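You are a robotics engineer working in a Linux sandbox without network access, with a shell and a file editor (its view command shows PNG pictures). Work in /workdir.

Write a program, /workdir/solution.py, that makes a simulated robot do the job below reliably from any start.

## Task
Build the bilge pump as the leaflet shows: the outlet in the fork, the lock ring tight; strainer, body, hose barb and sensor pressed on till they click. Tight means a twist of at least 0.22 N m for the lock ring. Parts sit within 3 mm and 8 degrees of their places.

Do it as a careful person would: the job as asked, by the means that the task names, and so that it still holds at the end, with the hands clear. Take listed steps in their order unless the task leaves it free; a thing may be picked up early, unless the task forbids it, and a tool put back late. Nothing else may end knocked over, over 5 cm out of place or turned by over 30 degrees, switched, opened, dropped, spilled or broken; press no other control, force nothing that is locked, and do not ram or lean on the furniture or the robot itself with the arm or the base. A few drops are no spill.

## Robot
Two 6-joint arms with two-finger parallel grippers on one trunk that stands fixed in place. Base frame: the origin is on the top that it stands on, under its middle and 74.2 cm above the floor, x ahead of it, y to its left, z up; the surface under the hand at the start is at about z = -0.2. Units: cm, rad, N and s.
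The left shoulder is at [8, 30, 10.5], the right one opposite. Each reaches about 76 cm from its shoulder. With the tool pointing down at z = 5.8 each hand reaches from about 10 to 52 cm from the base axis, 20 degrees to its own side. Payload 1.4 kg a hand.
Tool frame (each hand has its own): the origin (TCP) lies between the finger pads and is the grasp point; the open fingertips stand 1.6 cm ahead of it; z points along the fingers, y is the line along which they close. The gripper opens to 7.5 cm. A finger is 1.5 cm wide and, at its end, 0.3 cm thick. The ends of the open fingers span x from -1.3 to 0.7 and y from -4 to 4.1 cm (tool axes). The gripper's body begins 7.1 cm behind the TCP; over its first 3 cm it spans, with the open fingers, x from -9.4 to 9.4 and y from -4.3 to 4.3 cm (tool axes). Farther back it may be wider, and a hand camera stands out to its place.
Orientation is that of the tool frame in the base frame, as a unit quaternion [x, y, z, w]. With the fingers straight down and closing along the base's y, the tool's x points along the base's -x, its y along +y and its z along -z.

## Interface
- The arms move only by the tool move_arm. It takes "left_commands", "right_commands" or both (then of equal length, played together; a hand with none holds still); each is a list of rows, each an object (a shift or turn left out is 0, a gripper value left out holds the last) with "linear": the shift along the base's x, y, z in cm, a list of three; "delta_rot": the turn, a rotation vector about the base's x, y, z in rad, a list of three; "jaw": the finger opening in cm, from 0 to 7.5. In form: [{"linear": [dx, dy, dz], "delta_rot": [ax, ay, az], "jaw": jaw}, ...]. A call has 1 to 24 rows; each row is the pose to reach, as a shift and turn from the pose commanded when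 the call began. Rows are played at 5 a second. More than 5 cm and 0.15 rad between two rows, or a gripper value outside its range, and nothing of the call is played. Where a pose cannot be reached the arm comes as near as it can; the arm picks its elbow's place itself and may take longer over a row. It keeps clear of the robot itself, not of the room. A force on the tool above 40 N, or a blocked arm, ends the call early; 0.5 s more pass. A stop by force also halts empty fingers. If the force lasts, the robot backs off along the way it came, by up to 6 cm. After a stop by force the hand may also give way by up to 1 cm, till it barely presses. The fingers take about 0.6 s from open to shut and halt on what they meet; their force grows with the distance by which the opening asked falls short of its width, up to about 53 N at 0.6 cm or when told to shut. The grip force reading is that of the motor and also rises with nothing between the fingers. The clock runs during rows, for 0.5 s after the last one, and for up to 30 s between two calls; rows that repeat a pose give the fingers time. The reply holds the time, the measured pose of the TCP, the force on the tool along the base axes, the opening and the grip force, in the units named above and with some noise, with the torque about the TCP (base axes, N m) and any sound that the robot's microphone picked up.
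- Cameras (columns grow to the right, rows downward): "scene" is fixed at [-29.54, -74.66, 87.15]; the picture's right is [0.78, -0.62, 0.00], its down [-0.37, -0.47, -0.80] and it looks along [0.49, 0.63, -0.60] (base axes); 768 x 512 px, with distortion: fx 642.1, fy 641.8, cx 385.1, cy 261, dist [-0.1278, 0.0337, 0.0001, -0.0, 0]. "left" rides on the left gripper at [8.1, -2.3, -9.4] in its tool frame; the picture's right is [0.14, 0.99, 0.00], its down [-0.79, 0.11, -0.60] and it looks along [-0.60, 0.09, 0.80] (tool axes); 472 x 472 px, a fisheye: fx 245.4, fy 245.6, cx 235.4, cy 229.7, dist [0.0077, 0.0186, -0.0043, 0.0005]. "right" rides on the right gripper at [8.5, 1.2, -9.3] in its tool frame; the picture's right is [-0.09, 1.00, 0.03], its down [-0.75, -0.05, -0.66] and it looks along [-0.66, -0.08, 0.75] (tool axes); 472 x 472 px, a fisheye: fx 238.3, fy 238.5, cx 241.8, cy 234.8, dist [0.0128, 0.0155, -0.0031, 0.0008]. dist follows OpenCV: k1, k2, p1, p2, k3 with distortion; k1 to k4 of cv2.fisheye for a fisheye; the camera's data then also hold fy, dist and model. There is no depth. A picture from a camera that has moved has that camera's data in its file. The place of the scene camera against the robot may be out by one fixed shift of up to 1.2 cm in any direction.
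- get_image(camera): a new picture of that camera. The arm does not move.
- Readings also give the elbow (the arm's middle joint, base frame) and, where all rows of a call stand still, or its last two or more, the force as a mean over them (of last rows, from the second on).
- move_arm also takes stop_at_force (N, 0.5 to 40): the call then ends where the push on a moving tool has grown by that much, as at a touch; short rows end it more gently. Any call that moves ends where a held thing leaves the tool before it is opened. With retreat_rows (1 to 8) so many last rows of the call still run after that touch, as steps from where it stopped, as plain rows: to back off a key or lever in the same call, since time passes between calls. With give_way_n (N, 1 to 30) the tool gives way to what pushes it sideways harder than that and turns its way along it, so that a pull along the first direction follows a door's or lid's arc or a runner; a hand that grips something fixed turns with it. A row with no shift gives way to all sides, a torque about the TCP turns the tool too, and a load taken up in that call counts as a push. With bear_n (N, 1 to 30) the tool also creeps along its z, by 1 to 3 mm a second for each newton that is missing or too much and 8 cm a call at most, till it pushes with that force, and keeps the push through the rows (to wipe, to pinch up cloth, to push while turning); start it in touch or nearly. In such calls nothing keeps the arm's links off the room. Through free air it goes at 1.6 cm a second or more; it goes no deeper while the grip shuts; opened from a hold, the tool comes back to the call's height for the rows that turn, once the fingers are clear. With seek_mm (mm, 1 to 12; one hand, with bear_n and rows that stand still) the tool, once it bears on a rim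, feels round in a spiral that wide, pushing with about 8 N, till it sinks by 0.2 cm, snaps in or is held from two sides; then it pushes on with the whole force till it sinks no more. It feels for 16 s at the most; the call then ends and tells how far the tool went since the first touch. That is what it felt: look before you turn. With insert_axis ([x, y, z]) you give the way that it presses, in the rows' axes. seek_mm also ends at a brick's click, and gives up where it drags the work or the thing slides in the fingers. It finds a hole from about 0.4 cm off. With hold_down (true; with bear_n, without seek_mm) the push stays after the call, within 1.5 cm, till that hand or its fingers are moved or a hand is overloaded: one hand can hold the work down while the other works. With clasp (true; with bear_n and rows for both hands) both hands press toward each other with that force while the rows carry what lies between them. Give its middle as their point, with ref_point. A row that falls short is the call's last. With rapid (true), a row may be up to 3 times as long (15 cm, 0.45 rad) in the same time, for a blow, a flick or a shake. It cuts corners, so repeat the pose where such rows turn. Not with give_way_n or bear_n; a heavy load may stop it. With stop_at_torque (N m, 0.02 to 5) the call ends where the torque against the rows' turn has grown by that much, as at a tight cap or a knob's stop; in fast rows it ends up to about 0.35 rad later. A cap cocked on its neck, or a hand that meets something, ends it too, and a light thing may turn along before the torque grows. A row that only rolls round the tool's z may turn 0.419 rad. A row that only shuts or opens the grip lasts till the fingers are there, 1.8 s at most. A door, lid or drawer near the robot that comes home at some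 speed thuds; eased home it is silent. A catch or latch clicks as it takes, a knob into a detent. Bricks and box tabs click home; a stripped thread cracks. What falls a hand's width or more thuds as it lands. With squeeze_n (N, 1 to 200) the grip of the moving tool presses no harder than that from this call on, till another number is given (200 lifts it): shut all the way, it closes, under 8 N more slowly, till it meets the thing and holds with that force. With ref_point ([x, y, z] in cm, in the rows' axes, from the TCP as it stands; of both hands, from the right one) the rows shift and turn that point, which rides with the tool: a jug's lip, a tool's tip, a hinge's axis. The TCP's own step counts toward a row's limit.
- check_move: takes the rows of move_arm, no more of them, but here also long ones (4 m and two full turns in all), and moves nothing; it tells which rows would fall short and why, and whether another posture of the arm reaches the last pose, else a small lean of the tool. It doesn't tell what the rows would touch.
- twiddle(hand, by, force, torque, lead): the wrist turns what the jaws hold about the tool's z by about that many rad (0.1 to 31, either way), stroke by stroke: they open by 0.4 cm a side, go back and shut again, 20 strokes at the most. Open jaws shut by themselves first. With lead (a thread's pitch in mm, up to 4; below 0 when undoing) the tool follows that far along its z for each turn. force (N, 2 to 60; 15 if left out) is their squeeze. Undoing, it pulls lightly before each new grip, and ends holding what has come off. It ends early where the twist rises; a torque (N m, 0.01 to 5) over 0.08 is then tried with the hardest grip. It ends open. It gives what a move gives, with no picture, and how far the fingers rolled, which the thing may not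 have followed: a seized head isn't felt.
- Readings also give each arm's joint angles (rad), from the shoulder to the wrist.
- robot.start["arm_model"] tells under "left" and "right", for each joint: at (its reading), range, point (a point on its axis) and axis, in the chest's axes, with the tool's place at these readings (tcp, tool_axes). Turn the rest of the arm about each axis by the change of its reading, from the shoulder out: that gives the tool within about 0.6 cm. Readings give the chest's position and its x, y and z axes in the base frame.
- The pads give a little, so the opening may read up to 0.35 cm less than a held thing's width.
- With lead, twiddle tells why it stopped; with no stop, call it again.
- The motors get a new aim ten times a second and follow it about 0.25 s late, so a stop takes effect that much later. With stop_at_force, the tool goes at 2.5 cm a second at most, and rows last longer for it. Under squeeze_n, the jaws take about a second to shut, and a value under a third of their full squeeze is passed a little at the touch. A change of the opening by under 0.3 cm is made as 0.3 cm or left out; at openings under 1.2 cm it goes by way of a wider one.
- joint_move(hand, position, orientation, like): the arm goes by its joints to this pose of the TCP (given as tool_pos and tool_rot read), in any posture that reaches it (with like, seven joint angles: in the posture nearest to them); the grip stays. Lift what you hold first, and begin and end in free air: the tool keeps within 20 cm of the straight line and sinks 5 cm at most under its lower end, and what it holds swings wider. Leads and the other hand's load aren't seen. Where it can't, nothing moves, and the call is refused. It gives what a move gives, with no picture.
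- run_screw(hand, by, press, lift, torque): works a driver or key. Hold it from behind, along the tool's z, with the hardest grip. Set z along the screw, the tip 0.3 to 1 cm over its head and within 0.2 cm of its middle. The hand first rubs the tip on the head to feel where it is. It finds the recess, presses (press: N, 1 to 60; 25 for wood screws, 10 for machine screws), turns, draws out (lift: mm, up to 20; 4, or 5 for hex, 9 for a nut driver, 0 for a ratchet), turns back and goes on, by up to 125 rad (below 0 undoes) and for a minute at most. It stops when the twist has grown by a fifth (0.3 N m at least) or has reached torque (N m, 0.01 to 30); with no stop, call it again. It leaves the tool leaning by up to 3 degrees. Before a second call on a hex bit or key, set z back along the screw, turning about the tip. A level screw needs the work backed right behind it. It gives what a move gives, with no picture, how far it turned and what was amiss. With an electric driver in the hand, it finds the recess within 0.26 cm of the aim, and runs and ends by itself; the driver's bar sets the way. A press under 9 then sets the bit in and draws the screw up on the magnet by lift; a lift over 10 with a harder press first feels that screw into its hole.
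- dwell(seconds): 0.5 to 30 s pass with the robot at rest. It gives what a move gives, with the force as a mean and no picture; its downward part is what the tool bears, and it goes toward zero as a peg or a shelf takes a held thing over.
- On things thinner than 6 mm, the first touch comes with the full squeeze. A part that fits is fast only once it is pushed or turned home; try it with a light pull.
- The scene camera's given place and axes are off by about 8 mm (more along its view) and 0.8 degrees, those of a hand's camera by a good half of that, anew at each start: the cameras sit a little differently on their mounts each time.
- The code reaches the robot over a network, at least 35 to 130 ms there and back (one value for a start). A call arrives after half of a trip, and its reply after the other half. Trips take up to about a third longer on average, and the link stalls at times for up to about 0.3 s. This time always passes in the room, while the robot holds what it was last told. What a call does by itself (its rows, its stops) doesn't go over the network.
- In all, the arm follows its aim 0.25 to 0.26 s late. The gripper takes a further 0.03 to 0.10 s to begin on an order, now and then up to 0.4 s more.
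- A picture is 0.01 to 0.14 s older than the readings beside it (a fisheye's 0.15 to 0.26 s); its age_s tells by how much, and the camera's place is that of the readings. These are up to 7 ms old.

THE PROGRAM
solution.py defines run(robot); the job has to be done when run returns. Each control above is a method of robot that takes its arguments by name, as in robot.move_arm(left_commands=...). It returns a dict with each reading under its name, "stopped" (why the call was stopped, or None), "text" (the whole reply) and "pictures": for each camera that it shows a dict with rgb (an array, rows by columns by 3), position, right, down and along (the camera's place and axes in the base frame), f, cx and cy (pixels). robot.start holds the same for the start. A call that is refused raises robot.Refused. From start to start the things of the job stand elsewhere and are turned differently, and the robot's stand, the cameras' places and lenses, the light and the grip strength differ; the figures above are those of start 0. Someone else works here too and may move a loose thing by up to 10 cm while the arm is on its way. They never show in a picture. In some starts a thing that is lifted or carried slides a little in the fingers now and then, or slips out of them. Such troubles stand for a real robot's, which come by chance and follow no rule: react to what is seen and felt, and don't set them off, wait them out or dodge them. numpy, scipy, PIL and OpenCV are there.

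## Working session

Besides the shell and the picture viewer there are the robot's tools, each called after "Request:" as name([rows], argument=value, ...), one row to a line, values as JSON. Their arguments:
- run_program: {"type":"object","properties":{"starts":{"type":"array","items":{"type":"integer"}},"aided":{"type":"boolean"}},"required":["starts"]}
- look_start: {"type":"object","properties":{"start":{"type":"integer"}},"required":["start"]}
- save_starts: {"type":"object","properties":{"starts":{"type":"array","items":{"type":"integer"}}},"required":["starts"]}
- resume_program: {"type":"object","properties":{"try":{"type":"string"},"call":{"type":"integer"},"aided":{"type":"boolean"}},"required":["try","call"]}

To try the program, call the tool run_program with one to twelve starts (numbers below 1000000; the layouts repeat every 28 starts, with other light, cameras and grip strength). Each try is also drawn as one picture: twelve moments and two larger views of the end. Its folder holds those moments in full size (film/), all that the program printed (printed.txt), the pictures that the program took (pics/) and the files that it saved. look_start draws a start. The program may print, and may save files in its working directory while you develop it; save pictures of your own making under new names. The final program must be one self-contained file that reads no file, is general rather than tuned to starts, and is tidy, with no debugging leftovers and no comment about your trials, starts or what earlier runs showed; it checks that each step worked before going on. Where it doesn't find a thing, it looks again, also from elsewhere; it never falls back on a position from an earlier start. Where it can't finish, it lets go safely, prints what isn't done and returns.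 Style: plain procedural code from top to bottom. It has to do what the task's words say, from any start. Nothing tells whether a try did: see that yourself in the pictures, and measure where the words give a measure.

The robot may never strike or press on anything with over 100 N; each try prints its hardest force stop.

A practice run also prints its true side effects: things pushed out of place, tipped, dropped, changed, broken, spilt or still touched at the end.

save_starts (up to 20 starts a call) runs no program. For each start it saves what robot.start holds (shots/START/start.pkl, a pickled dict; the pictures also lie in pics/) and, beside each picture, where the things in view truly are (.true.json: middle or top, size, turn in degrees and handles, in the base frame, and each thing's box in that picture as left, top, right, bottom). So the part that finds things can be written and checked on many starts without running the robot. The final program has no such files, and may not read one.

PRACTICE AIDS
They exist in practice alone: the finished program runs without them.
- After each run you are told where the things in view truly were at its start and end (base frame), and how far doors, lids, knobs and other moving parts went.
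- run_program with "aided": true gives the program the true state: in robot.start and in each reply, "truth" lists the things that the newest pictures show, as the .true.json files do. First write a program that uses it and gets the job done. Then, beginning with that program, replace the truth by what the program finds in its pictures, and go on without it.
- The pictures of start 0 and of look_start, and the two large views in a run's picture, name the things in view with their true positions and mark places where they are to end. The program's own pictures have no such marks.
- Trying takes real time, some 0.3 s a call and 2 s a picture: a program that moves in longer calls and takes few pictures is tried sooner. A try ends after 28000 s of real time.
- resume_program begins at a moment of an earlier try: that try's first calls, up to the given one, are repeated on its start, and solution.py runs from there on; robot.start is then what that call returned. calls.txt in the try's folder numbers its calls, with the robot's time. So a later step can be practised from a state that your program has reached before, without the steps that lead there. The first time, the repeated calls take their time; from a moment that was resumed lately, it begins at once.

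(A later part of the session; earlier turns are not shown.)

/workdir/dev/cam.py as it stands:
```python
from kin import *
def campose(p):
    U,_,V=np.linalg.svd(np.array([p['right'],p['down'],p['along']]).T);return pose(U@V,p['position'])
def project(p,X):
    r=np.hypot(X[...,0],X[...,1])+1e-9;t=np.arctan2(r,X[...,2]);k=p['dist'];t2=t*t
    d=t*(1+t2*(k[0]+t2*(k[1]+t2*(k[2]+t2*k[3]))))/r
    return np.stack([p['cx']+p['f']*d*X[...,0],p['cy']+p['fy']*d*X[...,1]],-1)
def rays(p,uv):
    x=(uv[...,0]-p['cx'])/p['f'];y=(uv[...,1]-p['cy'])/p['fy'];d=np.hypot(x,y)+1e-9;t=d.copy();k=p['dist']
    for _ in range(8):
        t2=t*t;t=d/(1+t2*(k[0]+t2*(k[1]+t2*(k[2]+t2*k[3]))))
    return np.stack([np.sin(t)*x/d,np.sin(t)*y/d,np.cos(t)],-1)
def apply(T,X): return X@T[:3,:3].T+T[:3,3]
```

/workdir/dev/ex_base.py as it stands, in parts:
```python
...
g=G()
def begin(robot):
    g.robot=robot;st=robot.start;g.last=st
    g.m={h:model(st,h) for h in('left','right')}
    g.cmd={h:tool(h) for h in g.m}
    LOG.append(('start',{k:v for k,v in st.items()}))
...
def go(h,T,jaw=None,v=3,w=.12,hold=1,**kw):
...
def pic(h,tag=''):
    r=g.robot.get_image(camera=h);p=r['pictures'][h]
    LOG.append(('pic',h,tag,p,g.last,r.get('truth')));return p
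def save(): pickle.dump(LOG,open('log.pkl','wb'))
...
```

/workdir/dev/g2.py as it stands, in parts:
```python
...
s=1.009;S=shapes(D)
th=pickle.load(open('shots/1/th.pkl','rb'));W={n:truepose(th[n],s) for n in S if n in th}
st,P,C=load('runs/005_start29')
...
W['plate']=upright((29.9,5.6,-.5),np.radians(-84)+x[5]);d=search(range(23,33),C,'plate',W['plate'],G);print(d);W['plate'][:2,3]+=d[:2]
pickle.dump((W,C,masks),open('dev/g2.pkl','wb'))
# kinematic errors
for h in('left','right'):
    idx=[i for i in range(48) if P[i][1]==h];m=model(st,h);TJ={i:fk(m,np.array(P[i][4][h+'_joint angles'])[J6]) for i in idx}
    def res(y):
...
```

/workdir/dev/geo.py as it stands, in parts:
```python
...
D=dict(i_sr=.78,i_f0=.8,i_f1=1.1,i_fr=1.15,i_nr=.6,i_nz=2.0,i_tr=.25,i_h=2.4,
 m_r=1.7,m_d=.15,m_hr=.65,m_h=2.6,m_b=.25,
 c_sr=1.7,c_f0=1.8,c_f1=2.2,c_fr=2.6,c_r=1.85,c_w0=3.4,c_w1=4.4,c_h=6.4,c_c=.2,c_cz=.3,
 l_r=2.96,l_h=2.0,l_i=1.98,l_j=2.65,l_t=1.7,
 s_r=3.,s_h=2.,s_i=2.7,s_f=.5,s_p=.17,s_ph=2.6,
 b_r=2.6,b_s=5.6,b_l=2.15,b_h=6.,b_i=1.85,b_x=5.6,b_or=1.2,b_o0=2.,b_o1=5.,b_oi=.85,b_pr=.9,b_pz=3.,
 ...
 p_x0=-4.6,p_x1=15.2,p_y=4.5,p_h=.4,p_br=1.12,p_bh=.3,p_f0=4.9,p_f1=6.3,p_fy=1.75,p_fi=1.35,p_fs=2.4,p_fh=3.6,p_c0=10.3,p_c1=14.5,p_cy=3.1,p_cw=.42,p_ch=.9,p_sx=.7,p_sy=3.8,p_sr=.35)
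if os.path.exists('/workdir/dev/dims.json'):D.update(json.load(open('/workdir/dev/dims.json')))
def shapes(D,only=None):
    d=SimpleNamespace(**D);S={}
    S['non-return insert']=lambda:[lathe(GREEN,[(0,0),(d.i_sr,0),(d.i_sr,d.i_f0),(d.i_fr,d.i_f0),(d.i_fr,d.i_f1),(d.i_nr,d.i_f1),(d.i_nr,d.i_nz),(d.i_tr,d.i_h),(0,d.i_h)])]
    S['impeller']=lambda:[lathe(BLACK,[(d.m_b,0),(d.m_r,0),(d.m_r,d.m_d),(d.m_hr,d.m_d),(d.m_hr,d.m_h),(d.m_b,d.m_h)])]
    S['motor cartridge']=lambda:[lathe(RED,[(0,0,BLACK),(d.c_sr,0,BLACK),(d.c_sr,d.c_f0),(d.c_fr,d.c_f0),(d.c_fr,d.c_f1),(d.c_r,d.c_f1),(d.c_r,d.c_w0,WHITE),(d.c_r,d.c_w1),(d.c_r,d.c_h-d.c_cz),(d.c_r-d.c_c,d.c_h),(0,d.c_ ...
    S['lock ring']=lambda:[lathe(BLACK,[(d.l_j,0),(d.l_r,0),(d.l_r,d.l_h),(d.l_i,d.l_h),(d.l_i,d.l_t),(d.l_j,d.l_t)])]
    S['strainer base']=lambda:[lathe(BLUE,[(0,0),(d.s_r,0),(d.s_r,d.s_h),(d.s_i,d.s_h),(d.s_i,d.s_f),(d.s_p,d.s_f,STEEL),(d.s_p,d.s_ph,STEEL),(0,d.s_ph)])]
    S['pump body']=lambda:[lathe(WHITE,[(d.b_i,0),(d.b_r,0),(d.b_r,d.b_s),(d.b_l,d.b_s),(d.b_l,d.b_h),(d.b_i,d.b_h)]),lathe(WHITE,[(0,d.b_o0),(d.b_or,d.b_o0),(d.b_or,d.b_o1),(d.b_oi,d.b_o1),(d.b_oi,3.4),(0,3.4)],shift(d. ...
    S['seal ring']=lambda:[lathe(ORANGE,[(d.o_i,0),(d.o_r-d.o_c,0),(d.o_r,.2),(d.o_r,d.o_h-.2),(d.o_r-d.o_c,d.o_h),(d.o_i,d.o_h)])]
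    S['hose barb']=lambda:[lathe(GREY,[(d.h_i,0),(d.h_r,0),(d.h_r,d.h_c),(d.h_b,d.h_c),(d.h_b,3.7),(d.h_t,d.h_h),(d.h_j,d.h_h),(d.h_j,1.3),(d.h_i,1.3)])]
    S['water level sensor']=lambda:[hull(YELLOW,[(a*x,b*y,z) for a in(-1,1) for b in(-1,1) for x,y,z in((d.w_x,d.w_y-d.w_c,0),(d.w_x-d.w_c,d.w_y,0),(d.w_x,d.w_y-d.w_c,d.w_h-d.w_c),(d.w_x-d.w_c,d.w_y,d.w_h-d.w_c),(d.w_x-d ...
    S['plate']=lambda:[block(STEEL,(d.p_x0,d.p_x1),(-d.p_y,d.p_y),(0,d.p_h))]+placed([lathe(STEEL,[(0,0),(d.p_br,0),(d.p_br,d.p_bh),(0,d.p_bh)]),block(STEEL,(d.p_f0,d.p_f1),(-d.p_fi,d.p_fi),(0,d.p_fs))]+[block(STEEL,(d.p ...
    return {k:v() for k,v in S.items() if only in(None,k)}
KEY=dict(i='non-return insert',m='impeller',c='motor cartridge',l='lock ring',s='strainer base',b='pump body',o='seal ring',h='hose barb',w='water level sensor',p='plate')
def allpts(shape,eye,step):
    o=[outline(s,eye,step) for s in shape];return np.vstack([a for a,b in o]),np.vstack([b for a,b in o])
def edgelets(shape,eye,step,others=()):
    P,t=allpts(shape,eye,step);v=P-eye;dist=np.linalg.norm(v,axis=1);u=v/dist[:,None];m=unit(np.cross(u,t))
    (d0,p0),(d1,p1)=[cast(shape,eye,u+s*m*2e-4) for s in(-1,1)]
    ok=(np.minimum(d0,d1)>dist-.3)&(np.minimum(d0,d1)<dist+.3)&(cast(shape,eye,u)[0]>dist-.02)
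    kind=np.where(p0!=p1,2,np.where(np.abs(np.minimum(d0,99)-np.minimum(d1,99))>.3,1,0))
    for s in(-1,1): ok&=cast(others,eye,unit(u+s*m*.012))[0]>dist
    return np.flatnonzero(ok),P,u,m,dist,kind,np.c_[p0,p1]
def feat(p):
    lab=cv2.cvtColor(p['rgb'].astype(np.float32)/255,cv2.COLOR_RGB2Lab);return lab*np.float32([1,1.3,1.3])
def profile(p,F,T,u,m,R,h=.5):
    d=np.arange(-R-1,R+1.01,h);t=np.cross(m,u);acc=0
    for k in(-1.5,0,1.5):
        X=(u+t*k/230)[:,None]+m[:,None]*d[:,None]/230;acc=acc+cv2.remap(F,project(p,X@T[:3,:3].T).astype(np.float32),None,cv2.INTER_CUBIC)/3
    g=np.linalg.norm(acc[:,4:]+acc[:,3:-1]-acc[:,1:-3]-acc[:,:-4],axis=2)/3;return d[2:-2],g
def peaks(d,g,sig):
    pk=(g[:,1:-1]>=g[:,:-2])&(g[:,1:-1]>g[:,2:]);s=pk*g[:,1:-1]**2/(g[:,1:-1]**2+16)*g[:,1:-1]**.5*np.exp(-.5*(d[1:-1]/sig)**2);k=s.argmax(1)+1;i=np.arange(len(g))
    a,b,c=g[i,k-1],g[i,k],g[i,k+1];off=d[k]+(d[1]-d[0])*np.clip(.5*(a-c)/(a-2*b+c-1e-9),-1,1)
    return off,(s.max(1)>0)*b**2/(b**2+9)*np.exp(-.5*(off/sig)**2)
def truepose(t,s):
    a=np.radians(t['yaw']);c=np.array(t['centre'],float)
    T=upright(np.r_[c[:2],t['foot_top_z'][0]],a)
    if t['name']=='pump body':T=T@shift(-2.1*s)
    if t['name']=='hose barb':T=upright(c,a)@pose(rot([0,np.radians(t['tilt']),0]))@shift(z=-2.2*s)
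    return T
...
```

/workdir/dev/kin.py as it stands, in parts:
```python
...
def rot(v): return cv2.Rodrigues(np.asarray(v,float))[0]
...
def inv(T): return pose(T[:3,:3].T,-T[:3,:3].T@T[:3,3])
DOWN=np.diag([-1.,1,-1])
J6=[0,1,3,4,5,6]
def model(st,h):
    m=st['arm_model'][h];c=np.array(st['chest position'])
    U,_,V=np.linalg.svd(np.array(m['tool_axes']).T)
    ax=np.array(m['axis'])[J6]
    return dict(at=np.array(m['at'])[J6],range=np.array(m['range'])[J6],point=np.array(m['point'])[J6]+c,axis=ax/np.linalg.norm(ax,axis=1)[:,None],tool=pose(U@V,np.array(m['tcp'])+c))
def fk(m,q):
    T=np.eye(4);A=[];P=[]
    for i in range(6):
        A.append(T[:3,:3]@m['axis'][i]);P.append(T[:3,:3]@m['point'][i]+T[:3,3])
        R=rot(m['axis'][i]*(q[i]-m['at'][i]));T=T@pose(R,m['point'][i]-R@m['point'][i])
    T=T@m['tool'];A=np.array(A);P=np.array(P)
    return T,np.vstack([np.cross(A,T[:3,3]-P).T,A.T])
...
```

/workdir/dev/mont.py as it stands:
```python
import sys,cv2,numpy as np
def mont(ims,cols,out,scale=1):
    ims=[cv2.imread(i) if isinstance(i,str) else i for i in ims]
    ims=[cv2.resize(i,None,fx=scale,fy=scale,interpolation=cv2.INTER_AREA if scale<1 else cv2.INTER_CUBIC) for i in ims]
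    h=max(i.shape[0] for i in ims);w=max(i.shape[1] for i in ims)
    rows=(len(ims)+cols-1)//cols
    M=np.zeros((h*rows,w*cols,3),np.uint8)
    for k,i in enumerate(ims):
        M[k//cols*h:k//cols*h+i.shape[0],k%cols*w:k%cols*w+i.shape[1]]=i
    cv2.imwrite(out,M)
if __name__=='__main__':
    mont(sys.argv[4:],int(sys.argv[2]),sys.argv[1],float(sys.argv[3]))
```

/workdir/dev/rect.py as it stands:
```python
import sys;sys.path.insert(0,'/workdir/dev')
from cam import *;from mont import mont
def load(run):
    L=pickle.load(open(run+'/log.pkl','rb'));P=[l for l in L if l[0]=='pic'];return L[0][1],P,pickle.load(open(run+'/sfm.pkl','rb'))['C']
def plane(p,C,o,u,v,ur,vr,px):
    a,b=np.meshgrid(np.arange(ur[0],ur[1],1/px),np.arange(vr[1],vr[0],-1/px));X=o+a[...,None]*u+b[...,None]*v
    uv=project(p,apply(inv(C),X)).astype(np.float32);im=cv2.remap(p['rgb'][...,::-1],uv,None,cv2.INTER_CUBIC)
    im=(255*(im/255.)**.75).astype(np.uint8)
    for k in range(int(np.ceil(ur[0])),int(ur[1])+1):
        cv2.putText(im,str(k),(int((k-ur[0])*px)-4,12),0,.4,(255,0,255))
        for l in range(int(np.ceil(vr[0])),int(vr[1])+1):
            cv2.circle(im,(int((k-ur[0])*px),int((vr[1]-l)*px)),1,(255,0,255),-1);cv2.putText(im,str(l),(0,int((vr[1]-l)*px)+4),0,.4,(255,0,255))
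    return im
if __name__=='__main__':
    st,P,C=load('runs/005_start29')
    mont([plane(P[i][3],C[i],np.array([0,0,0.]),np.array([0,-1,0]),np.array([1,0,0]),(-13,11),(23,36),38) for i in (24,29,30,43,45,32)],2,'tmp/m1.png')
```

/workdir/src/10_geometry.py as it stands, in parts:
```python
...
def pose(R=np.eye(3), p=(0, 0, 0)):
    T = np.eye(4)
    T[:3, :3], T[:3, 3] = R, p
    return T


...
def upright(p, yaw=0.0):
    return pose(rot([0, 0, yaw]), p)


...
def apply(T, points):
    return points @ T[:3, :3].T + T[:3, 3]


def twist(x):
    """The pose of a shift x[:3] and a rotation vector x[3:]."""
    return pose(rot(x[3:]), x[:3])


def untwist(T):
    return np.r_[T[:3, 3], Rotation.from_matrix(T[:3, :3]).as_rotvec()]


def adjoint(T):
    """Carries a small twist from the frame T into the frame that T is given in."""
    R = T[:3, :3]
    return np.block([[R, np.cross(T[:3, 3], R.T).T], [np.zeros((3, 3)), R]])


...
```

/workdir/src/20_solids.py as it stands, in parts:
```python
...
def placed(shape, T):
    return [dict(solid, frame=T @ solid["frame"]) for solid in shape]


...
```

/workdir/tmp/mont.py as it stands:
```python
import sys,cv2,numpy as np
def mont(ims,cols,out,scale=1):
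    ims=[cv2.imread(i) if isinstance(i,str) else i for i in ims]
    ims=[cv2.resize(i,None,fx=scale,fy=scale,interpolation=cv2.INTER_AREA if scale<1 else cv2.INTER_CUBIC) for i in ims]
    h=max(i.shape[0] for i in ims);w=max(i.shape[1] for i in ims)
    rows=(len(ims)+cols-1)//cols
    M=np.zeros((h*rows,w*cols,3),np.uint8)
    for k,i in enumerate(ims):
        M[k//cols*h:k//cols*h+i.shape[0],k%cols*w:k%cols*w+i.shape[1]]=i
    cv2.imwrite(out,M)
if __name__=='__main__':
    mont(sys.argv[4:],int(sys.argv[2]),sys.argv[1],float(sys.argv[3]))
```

```bash
cd /workdir; cat > dev/g3.py <<'E'
from geo import *
from rect import load
from scipy.optimize import least_squares
np.set_printoptions(suppress=True,linewidth=200)
s=1.009
st,P,_=load('runs/005_start29');W,C,masks=pickle.load(open('dev/g2.pkl','rb'))
P=P+[l for l in pickle.load(open('runs/008_start29/log.pkl','rb')) if l[0]=='pic']
def free(p,h,T,X):
    uv=project(p,apply(T,X)).round().astype(int);ok=(uv>3).all(1)&(uv<468).all(1);uv=uv.clip(0,471);return ok&(masks[h][uv[:,1],uv[:,0]]>0)
if os.path.exists('dev/g3.pkl'):W,C=pickle.load(open('dev/g3.pkl','rb'))
else:
    for k in D:
        if k[0]=='p':D[k]*=1.035
    W['plate']=upright((30.6,6.2,-.5),np.radians(-84))
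    def cam(i,y):
        h=P[i][1];T,J=fk(model(st,h),np.array(P[i][4][h+'_joint angles'])[J6]);d=J@y[:6];R=rot(d[3:]);return pose(R,T[:3,3]+d[:3]-R@T[:3,3])@campose(P[i][3])@twist(y[6:])
    Y={h:least_squares(lambda y:np.r_[np.ravel([untwist(inv(cam(i,y))@C[i])/[.1,.1,.1,.003,.003,.003] for i in range(48) if P[i][1]==h]),y/np.repeat([.03,.03,.3,.01],3)],np.zeros(12)).x for h in masks};print(Y)
    C+=[cam(i,Y[P[i][1]]) for i in range(48,len(P))]
    for T in C+list(W.values()):T[:3,3]/=s
F=[feat(p[3]) for p in P];names=list(W);keys=list(D);n=len(P)
th=pickle.load(open('shots/1/th.pkl','rb'));W0={k:truepose(th[k],s) for k in W if k in th};W0['plate']=upright((30.6,6.2,-.5),np.radians(-84))
for T in W0.values():T[:3,3]/=s
FIX=dict(i_fr=1.15,i_h=2.4,m_r=1.7,m_h=2.6,c_fr=2.6,c_h=6.4,l_h=2,s_r=3,s_ph=2.6,b_h=6,o_h=.6,h_h=4.4,h_r=1.6,w_h=3.6)
for sig in map(float,sys.argv[1:]):
    S=shapes(D);Sd={k:shapes({**D,k:D[k]+1e-6},KEY[k[0]])[KEY[k[0]]] for k in keys}
    N=6*n+6*len(names)+len(keys);H=np.zeros((N,N));b=np.zeros(N);E=[]
    for i in range(n):
        p=P[i][3]
        for j,nm in enumerate(names):
            T=inv(C[i])@W[nm];eye=inv(T)[:3,3];dd=np.linalg.norm(eye)
            if dd>34 or T[2,3]<.4*dd and nm!='plate' or i>=48 and nm!=P[i][2] and {nm,P[i][2]}&{'pump body','motor cartridge'}:continue
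            step=dd/230*4;others=[q for o in names if o!=nm and np.linalg.norm(W[o][:3,3]-W[nm][:3,3])<20 for q in placed(S[o],inv(W[nm])@W[o])]
            ok,X,u,m,dist,kind,_=edgelets(S[nm],eye,step,others);ok=ok[free(p,P[i][1],T,X[ok])&((kind[ok]==2)|(sig<2))]
            if len(ok)<8:continue
            off,w=peaks(*profile(p,F[i],T,u[ok],m[ok],2.5*sig+1),sig);J=np.c_[m,np.cross(X,m)][ok]*230/dist[ok,None];E.append(off[w>.1])
            cols=list(range(6*i,6*i+6))+list(range(6*n+6*j,6*n+6*j+6));Js=[-J@adjoint(inv(T)),J]
            for a,k in enumerate(keys):
                if KEY[k[0]]==nm:
                    X2=allpts(Sd[k],eye,step)[0]
                    if X2.shape==X.shape and np.abs(X2-X).max()<1e-3:cols.append(6*n+6*len(names)+a);Js.append((((X2-X)*m).sum(1)*230/dist*1e6)[ok,None])
            Js=np.hstack(Js);H[np.ix_(cols,cols)]+=Js.T@(Js*w[:,None]);b[cols]+=Js.T@(w*off)
    pr=np.r_[np.tile(np.repeat([.2,.01],3),n),np.ravel([[1,1,.002,1e-4,1e-4,.1] if k=='plate' else [.1,.1,.1,.01,.01,.01] if k=='hose barb' else [.01,.01,.002,1e-4,1e-4,.01] for k in names]),[.003 if k in FIX else .1/sig for k in keys]]
    e=np.r_[np.zeros(6*n),np.ravel([untwist(inv(W[k])@W0[k]) for k in names]),[FIX.get(k,D[k])-D[k] for k in keys]]
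    x=np.linalg.solve(H+np.diag(pr**-2),b+e*pr**-2)
    C=[c@twist(x[6*i:6*i+6]) for i,c in enumerate(C)]
    for j,k in enumerate(names):W[k]=W[k]@twist(x[6*n+6*j:6*n+6*j+6])
    for k,v in zip(keys,x[-len(keys):]):D[k]+=v
    print(sig,len(np.concatenate(E)),np.median(np.abs(np.concatenate(E))),flush=True)
print({k:round(float(v),2) for k,v in D.items()});json.dump(D,open('dev/dims.json','w'));pickle.dump((W,C),open('dev/g3.pkl','wb'))
print({k:untwist(inv(W0[k])@W[k]).round(2)[[0,1,5]].tolist() for k in W})
S=shapes(D);ims=[]
for i,nm in [(i,P[i][2]) for i in(48,50,52,55,56,57,60,61,63,1,5,9,17,37,42,2)]+[(i,'plate') for i in(29,45,46,31)]:
    p=P[i][3];T=inv(C[i])@W[nm];ok,X,*r=edgelets(S[nm],inv(T)[:3,3],.2 if nm!='plate' else .4);uv=project(p,apply(T,X[ok]));c=(uv.min(0)+uv.max(0))/2;r=np.ptp(uv,axis=0).max()/2+5;z=190/r
    im=cv2.warpAffine(p['rgb'][...,::-1],np.array([[-z,0,190+c[0]*z],[0,-z,190+c[1]*z]]),(380,380),flags=cv2.INTER_CUBIC);im=(255*(im/255)**.8).astype(np.uint8)
    for x,y in 190-(uv-c)*z:cv2.circle(im,(int(x*8),int(y*8)),5,(255,0,255),-1,cv2.LINE_AA,3)
    ims.append(im)
mont(ims,5,'tmp/m1.png')
E
rm -f dev/g3.pkl dev/dims.json; time OMP_NUM_THREADS=1 python3 dev/g3.py 6 5 4 3 2.5 2 1.5 1.5 1.2 1
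```

```text
{'left': array([-0.03756097,  0.0065588 ,  0.0060162 ,  0.01843492, -0.05223241,  0.0057592 ,  0.21085881,  0.1557098 , -0.3746015 ,  0.00595104, -0.00825527, -0.00179359]), 'right': array([-0.01135862,  0.02048102, -0.01113375,  0.02304697,  0.00253099, -0.00391354, -0.33535721,  1.0166043 ,  0.10871519,  0.0041679 ,  0.00761366,  0.01145087])}
6.0 20938 1.034419460222125
5.0 20885 0.5209150388836861
4.0 20901 0.4048352614045143
3.0 20912 0.3446618616580963
2.5 20873 0.29883432388305664
2.0 20914 0.29069259762763977
1.5 38712 0.3914444074034691
1.5 38915 0.34700991958379745
1.2 39938 0.34047188609838486
1.0 39392 0.31372009217739105
{'i_sr': 0.69, 'i_f0': 0.79, 'i_f1': 1.06, 'i_fr': 1.15, 'i_nr': 0.58, 'i_nz': 1.99, 'i_tr': 0.23, 'i_h': 2.4, 'm_r': 1.69, 'm_d': 0.17, 'm_hr': 0.68, 'm_h': 2.6, 'm_b': 0.23, 'c_sr': 1.69, 'c_f0': 2.01, 'c_f1': 2.36, 'c_fr': 2.6, 'c_r': 1.96, 'c_w0': 3.58, 'c_w1': 4.6, 'c_h': 6.4, 'c_c': 0.24, 'c_cz': 0.45, 'l_r': 2.97, 'l_h': 1.99, 'l_i': 2.04, 'l_j': 2.84, 'l_t': 2.01, 's_r': 3.0, 's_h': 1.94, 's_i': 2.66, 's_f': 0.81, 's_p': 0.17, 's_ph': 2.6, 'b_r': 2.61, 'b_s': 5.67, 'b_l': 1.92, 'b_h': 5.99, 'b_i': 1.92, 'b_x': 5.62, 'b_or': 1.2, 'b_o0': 1.82, 'b_o1': 4.82, 'b_oi': 0.81, 'b_pr': 0.91, 'b_pz': 2.61, 'o_i': 2.21, 'o_r': 2.42, 'o_h': 0.6, 'o_c': 0.15, 'h_r': 1.59, 'h_c': 1.68, 'h_i': 1.23, 'h_b': 1.01, 'h_t': 0.94, 'h_h': 4.4, 'h_j': 0.68, 'w_x': 1.59, 'w_y': 2.59, 'w_h': 3.59, 'w_c': 0.15, 'w_d': 0.58, 'w_dy': 1.2, 'p_x0': -4.91, 'p_x1': 16.03, 'p_y': 4.77, 'p_h': 0.54, 'p_br': 1.12, 'p_bh': 0.33, 'p_f0': 5.08, 'p_f1': 6.26, 'p_fy': 1.9, 'p_fi': 1.31, 'p_fs': 2.31, 'p_fh': 3.4, 'p_c0': 10.5, 'p_c1': 14.68, 'p_cy': 3.1, 'p_cw': 0.41, 'p_ch': 0.82, 'p_sx': 0.72, 'p_sy': 3.93, 'p_sr': 0.36}
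{'non-return insert': [-0.05, 0.03, -0.0], 'impeller': [0.04, -0.01, 0.0], 'motor cartridge': [-0.02, 0.0, 0.0], 'lock ring': [-0.0, 0.02, 0.0], 'strainer base': [0.0, 0.01, 0.0], 'pump body': [0.01, -0.01, -0.0], 'seal ring': [0.0, 0.02, 0.0], 'hose barb': [0.07, 0.08, -0.0], 'water level sensor': [0.01, -0.01, 0.0], 'plate': [0.2, 0.11, 0.0]}
real	1m11.582s
user	1m11.381s
sys	0m0.198s
```

View /workdir/tmp/m1.png

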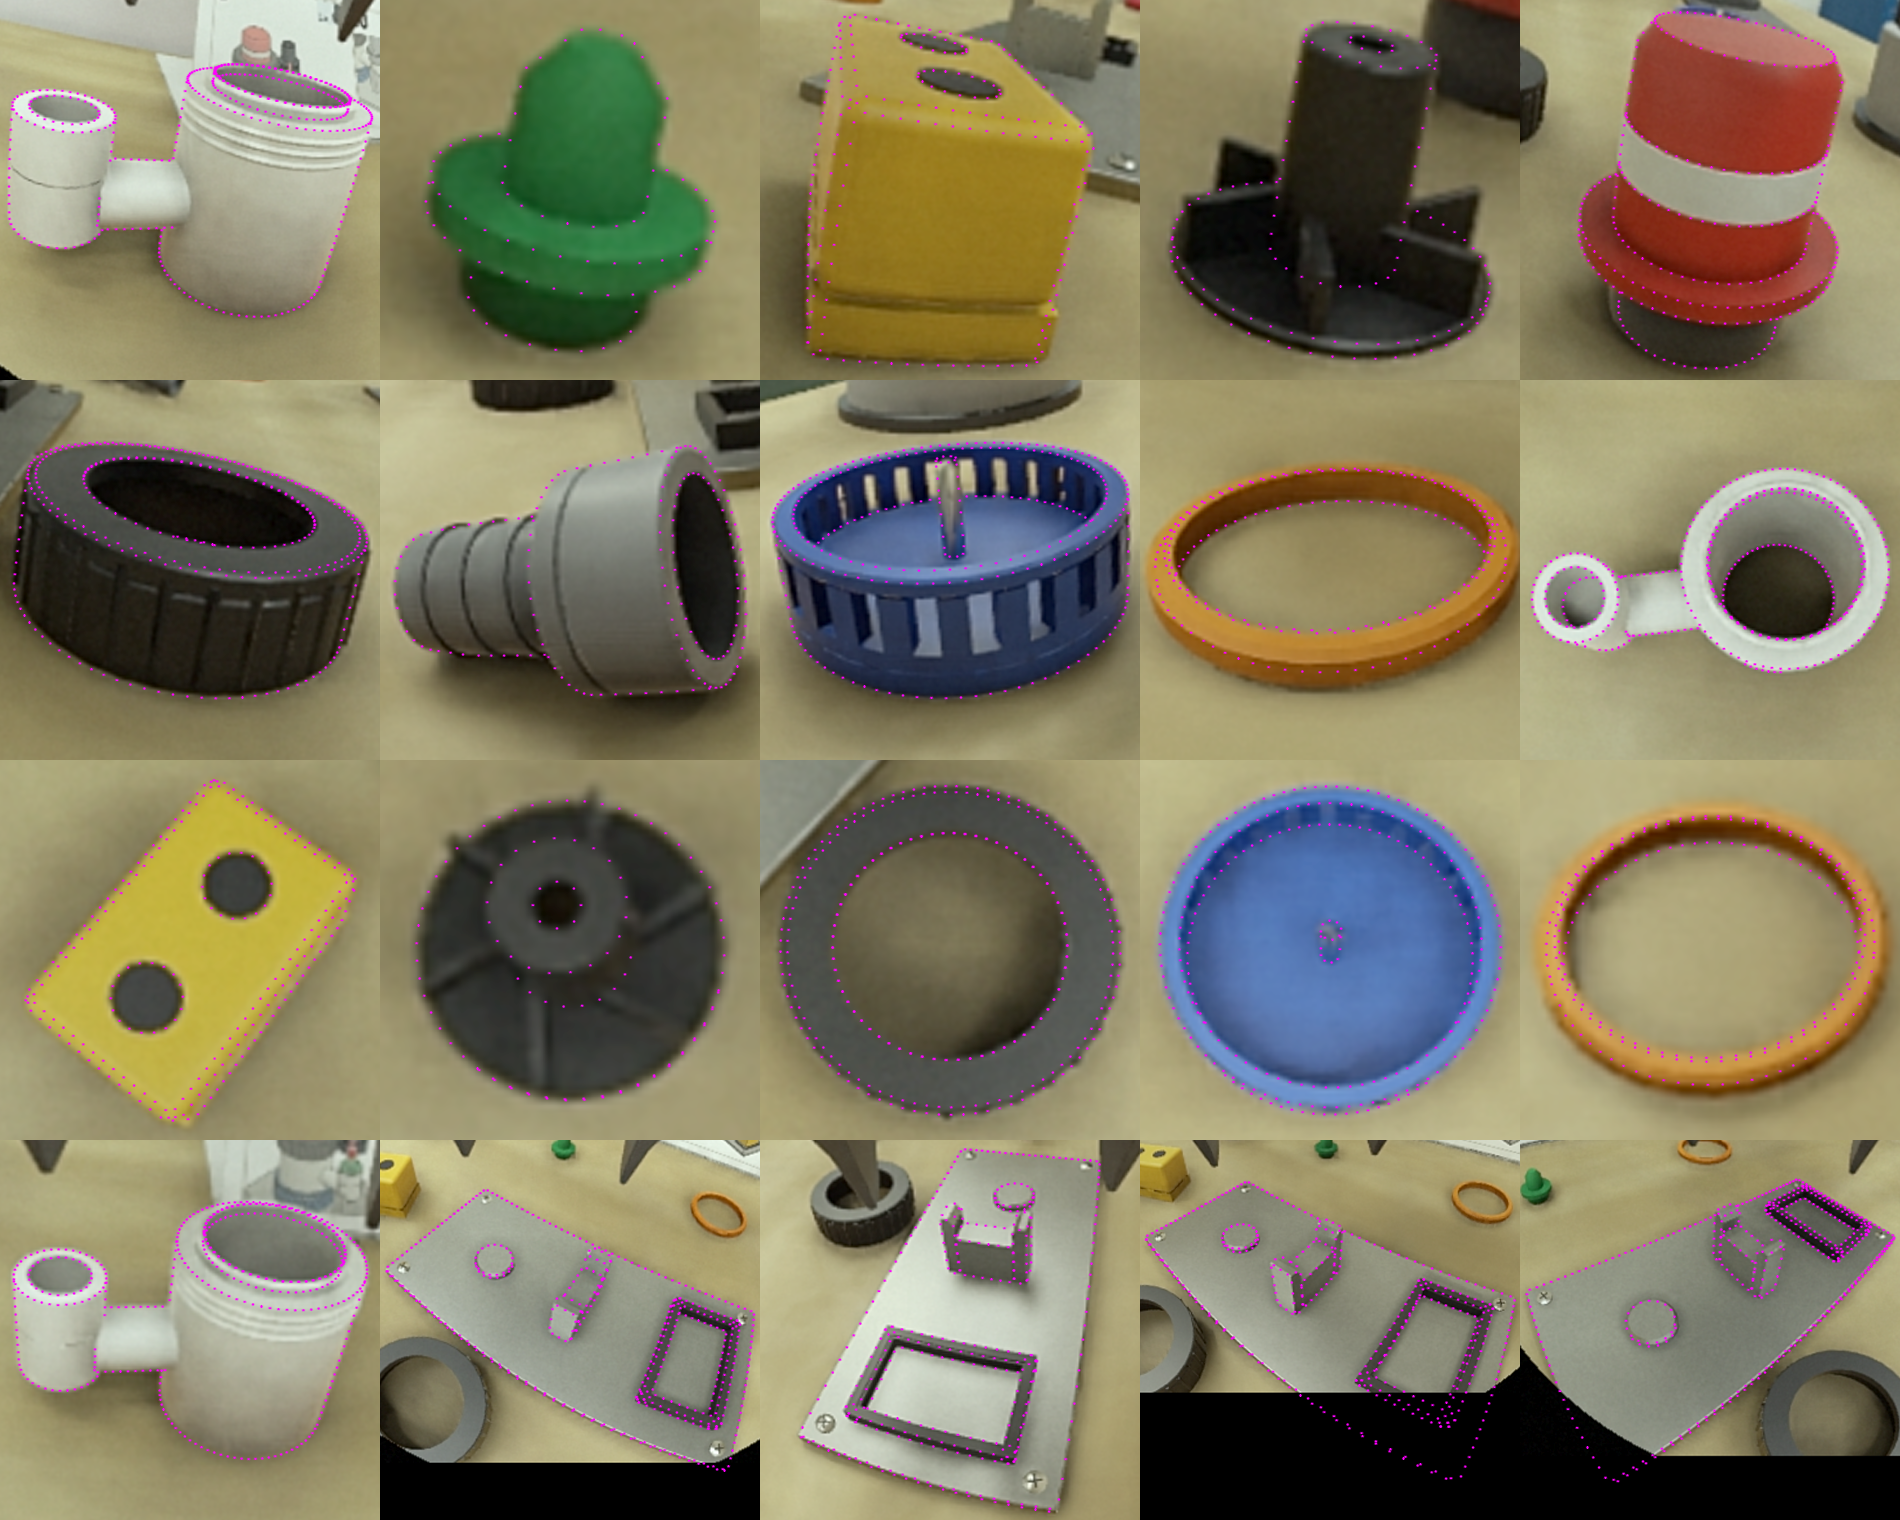

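```bash
cd /workdir
python3 - <<'E'
import json
D=json.load(open('/workdir/dev/dims.json'));D.update(b_l=2.15,o_r=2.6,o_c=.25,l_t=1.7,l_j=2.65,b_s=5.6);json.dump(D,open('/workdir/dev/dims.json','w'))
E
sed -i 's/FIX=dict(/FIX=dict(b_l=2.15,l_j=2.65,l_t=1.7,o_c=.25,/' dev/g3.py; (OMP_NUM_THREADS=1 python3 dev/g3.py 1 .8 .8 .7 .7 .7 > tmp/g3.txt &)
cat > dev/ex5.py <<'E'
def run(robot):
    begin(robot)
    go('left',pose(rot([0,0,-.0])@DOWN,[30,11,10]),jaw=7.5)
    for j in (7.5,6,4.5,3,1.4,0):
        go('left',g.cmd['left'],jaw=j,hold=4);go('right',g.cmd['right'],jaw=j,hold=4);pic('left','jaw');pic('right','jaw');print(j,g.last['left_gripper_width'],g.last['left_gripper_force'])
    go('left',g.cmd['left'],jaw=7.5,hold=4)
    go('right',pose(rot([0,0,1.3])@rot([0,-.9,0])@DOWN,[29,-6,17]),jaw=7.5)
    for p,yaw in(([31,2,15],1.57),([26,3,15],1.0),([33,2,15],1.9)):
        go('right',pose(rot([0,0,yaw])@rot([0,-1.15,0])@DOWN,p),hold=3);pic('right','other');pic('left','other')
    save()
E
cat dev/kin.py dev/ex_base.py dev/ex5.py > solution.py
```

```text
(no output)
```

Request:
run_program(starts=[29], aided=true)

```text
start 29: the program ran to its end; ended at 36 s after 36 calls; force stops 0; side effects: none; picture: runs/009_start29/film.png
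truly, at the start (base frame, cm): impeller middle [18.8, 18.7, 0.8], turned -162.0 degrees; seal ring middle [45.7, -5.0, -0.2], turned 97.0 degrees; motor cartridge middle [15.3, 11.7, 2.7], turned 146.0 degrees; non-return insert middle [43.6, 10.3, 0.7], turned -164.0 degrees; strainer base middle [10.1, -13.2, 0.8], turned 144.0 degrees; pump body middle [40.2, 24.6, 2.5], turned 105.0 degrees; lock ring middle [22.4, 2.5, 0.5], turned -47.0 degrees; hose barb middle [26.7, -17.7, 1.0], turned 165.0 degrees; water level sensor middle [28.6, 16.7, 1.3], turned -144.0 degrees; red plug middle [31.2, -37.8, 0.3], turned -141.0 degrees; red plug middle [35.6, -44.3, 0.3], turned -101.0 degrees; red lead middle [24.2, -37.8, -0.2]; blue plug middle [34.8, -58.2, 0.3], turned -95.0 degrees; leaflet middle [63.6, 3.2, 13.4], turned -82.0 degrees
truly, at the end (base frame, cm): impeller middle [18.8, 18.7, 0.8], turned -162.0 degrees; seal ring middle [45.7, -5.0, -0.2], turned 97.0 degrees; motor cartridge middle [15.3, 11.7, 2.7], turned 146.0 degrees; non-return insert middle [43.6, 10.3, 0.7], turned -164.0 degrees; strainer base middle [10.1, -13.2, 0.8], turned 144.0 degrees; pump body middle [40.2, 24.6, 2.5], turned 105.0 degrees; lock ring middle [22.4, 2.5, 0.5], turned -47.0 degrees; hose barb middle [26.7, -17.7, 1.0], turned 165.0 degrees; water level sensor middle [28.6, 16.7, 1.3], turned -144.0 degrees; leaflet middle [63.6, 3.2, 13.4], turned -82.0 degrees; red lead middle [24.2, -37.8, -0.2]
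7.5 7.5 0.1
6 5.99 0.1
4.5 4.51 0.0
3 3.0 0.1
1.4 1.4 0.0
0 0.0 38.4
```

```bash
cd /workdir; sleep 20; cat tmp/g3.txt; python3 - <<'E'
import sys,glob;sys.path.insert(0,'/workdir/dev')
from rect import *
run=sorted(glob.glob('runs/*_start29'))[-1]
L=pickle.load(open(run+'/log.pkl','rb'));st=L[0][1];P=[l for l in L if l[0]=='pic']
mont([(255*(P[i][3]['rgb'][::-1,::-1,::-1]/255)**.6).astype(np.uint8) for i in (0,6,10,12,14,16)],3,'tmp/m2.png',1.35)
E
```

```text
1.0 37397 0.2911960035562515
0.8 36682 0.26363205909729004
0.8 36679 0.25033120810985565
0.7 36146 0.2417957065626979
0.7 36130 0.23687372636049986
0.7 36104 0.23444914212450385
{'i_sr': 0.67, 'i_f0': 0.79, 'i_f1': 1.08, 'i_fr': 1.15, 'i_nr': 0.58, 'i_nz': 2.0, 'i_tr': 0.26, 'i_h': 2.4, 'm_r': 1.7, 'm_d': 0.11, 'm_hr': 0.67, 'm_h': 2.6, 'm_b': 0.23, 'c_sr': 1.72, 'c_f0': 2.0, 'c_f1': 2.38, 'c_fr': 2.6, 'c_r': 1.96, 'c_w0': 3.58, 'c_w1': 4.6, 'c_h': 6.4, 'c_c': 0.25, 'c_cz': 0.47, 'l_r': 2.97, 'l_h': 1.99, 'l_i': 2.04, 'l_j': 2.65, 'l_t': 1.7, 's_r': 3.0, 's_h': 1.93, 's_i': 2.65, 's_f': 0.81, 's_p': 0.19, 's_ph': 2.6, 'b_r': 2.61, 'b_s': 5.65, 'b_l': 2.15, 'b_h': 6.0, 'b_i': 1.92, 'b_x': 5.61, 'b_or': 1.2, 'b_o0': 1.85, 'b_o1': 4.84, 'b_oi': 0.81, 'b_pr': 0.9, 'b_pz': 2.63, 'o_i': 2.2, 'o_r': 2.65, 'o_h': 0.6, 'o_c': 0.25, 'h_r': 1.59, 'h_c': 1.68, 'h_i': 1.23, 'h_b': 1.0, 'h_t': 0.94, 'h_h': 4.4, 'h_j': 0.68, 'w_x': 1.59, 'w_y': 2.59, 'w_h': 3.6, 'w_c': 0.18, 'w_d': 0.58, 'w_dy': 1.2, 'p_x0': -4.93, 'p_x1': 16.03, 'p_y': 4.78, 'p_h': 0.55, 'p_br': 1.14, 'p_bh': 0.33, 'p_f0': 5.07, 'p_f1': 6.25, 'p_fy': 1.89, 'p_fi': 1.31, 'p_fs': 2.31, 'p_fh': 3.4, 'p_c0': 10.48, 'p_c1': 14.66, 'p_cy': 3.09, 'p_cw': 0.41, 'p_ch': 0.81, 'p_sx': 0.72, 'p_sy': 3.93, 'p_sr': 0.36}
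{'non-return insert': [-0.04, 0.03, -0.0], 'impeller': [0.03, -0.01, 0.0], 'motor cartridge': [-0.01, 0.0, 0.0], 'lock ring': [0.01, 0.02, -0.0], 'strainer base': [0.01, 0.01, -0.0], 'pump body': [0.01, 0.0, 0.0], 'seal ring': [0.0, 0.01, -0.0], 'hose barb': [0.06, 0.08, 0.0], 'water level sensor': [0.01, -0.01, 0.0], 'plate': [0.21, 0.11, 0.0]}
```

View /workdir/tmp/m2.png

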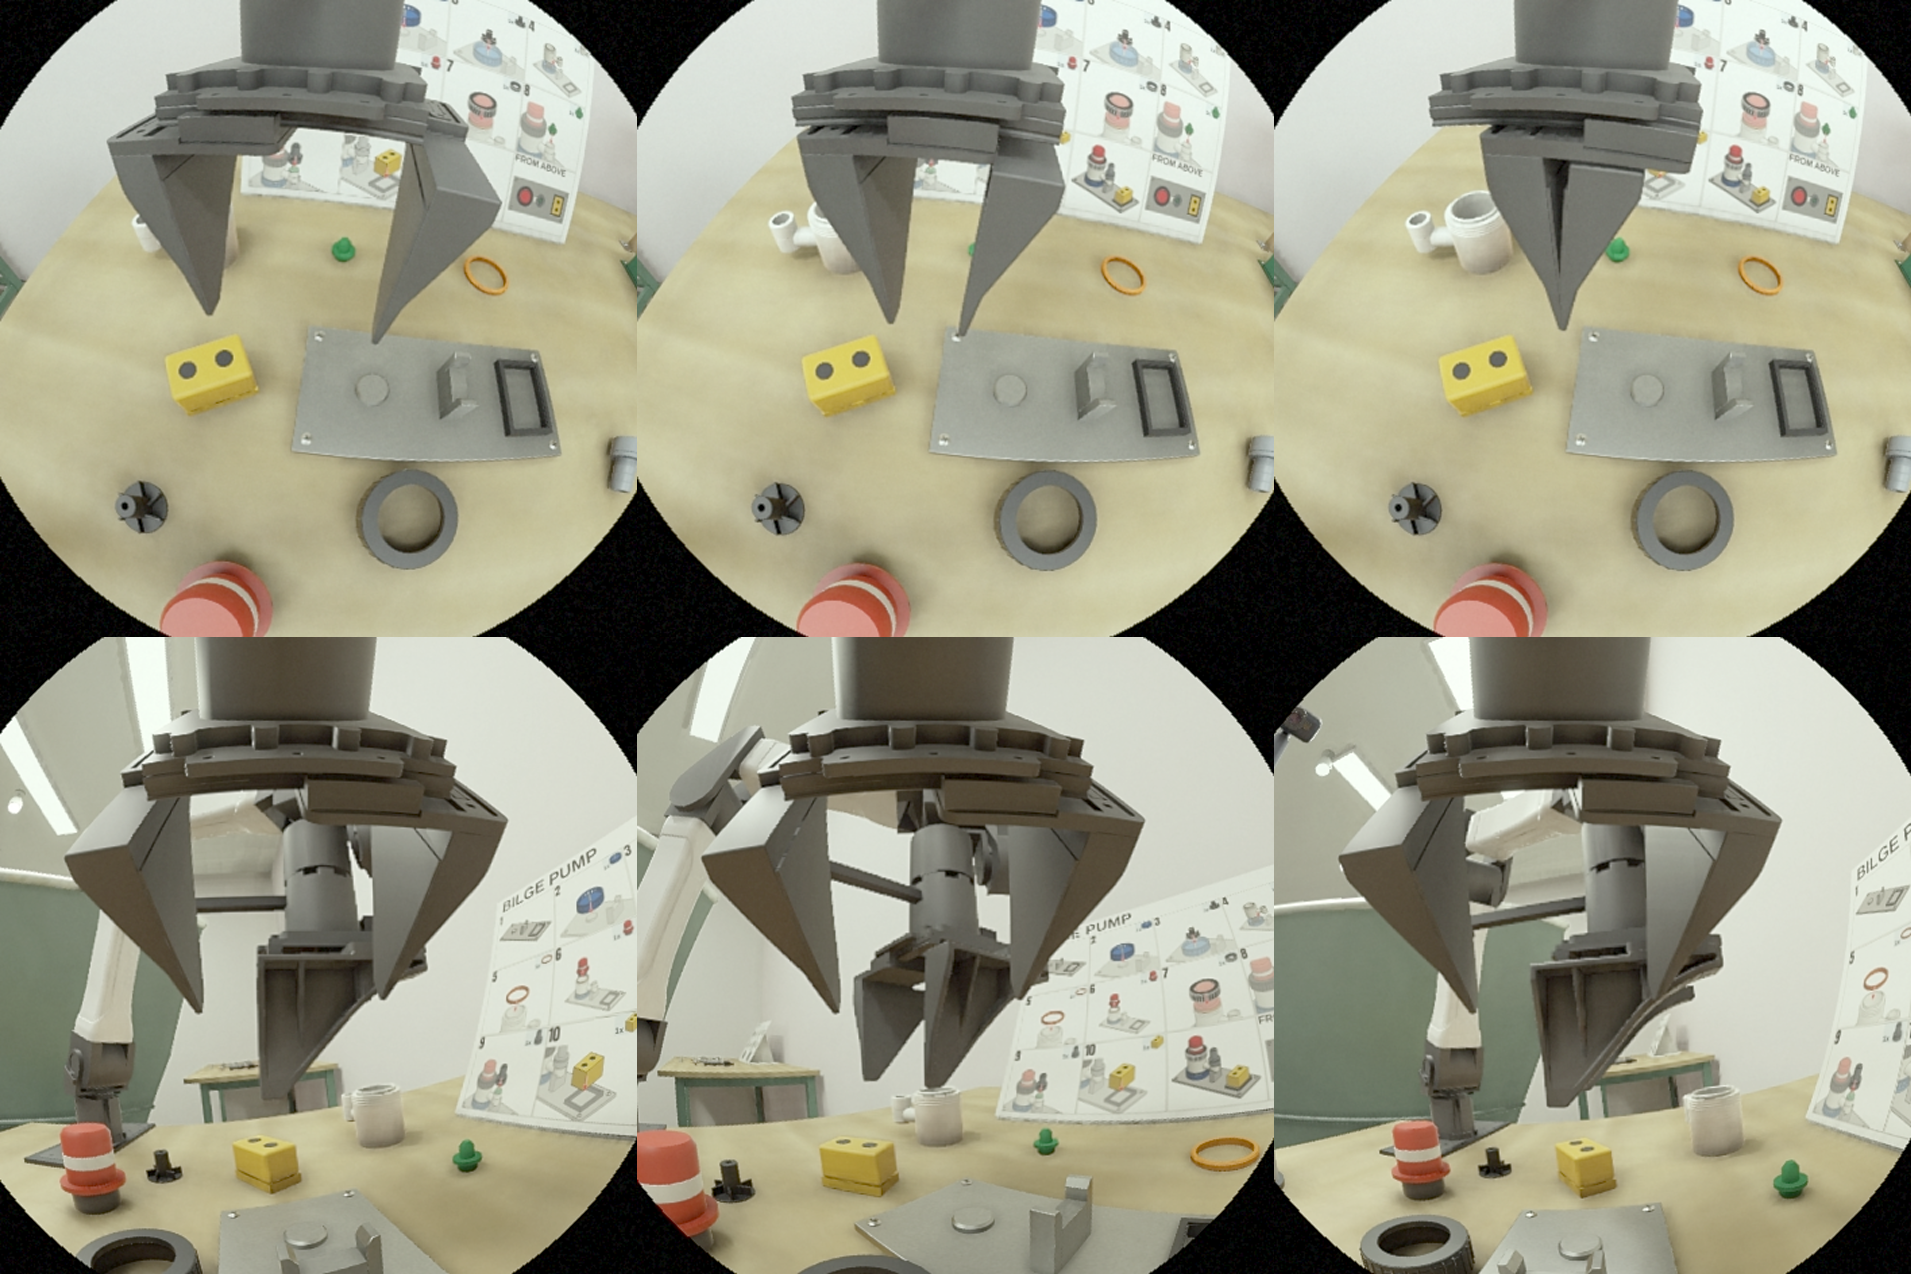

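```bash
cd /workdir; python3 - <<'E'
import sys,glob;sys.path.insert(0,'/workdir/dev')
from rect import *
# mean rectified finger pictures over all starts (mount errors average out)
acc={}
for s in range(40):
    st=pickle.load(open(f'shots/{s}/start.pkl','rb'))
    for h,sg in(('left',1),('right',-1)):
        p=st['pictures'][h];X=inv(model(st,h)['tool'])@campose(p);p['rgb']=(255*(p['rgb']/255)**.7).astype(np.uint8)
        a=plane(p,X,np.array([0,sg*3.75,0]),np.array([-1,0,0]),np.array([0,0,-1]),(-3,9),(-3,9),50)
        b=plane(p,X,np.array([.65,0,0]),np.array([0,-sg,0]),np.array([0,0,-1]),(-9,9),(-3,9),50)
        acc.setdefault(0,[]).append(np.hstack([a,b]))
        if s==29 and h=='left':one=np.hstack([a,b])
mont([np.mean(acc[0],0).astype(np.uint8),one],1,'tmp/m1.png')
E
```

```text
(no output)
```

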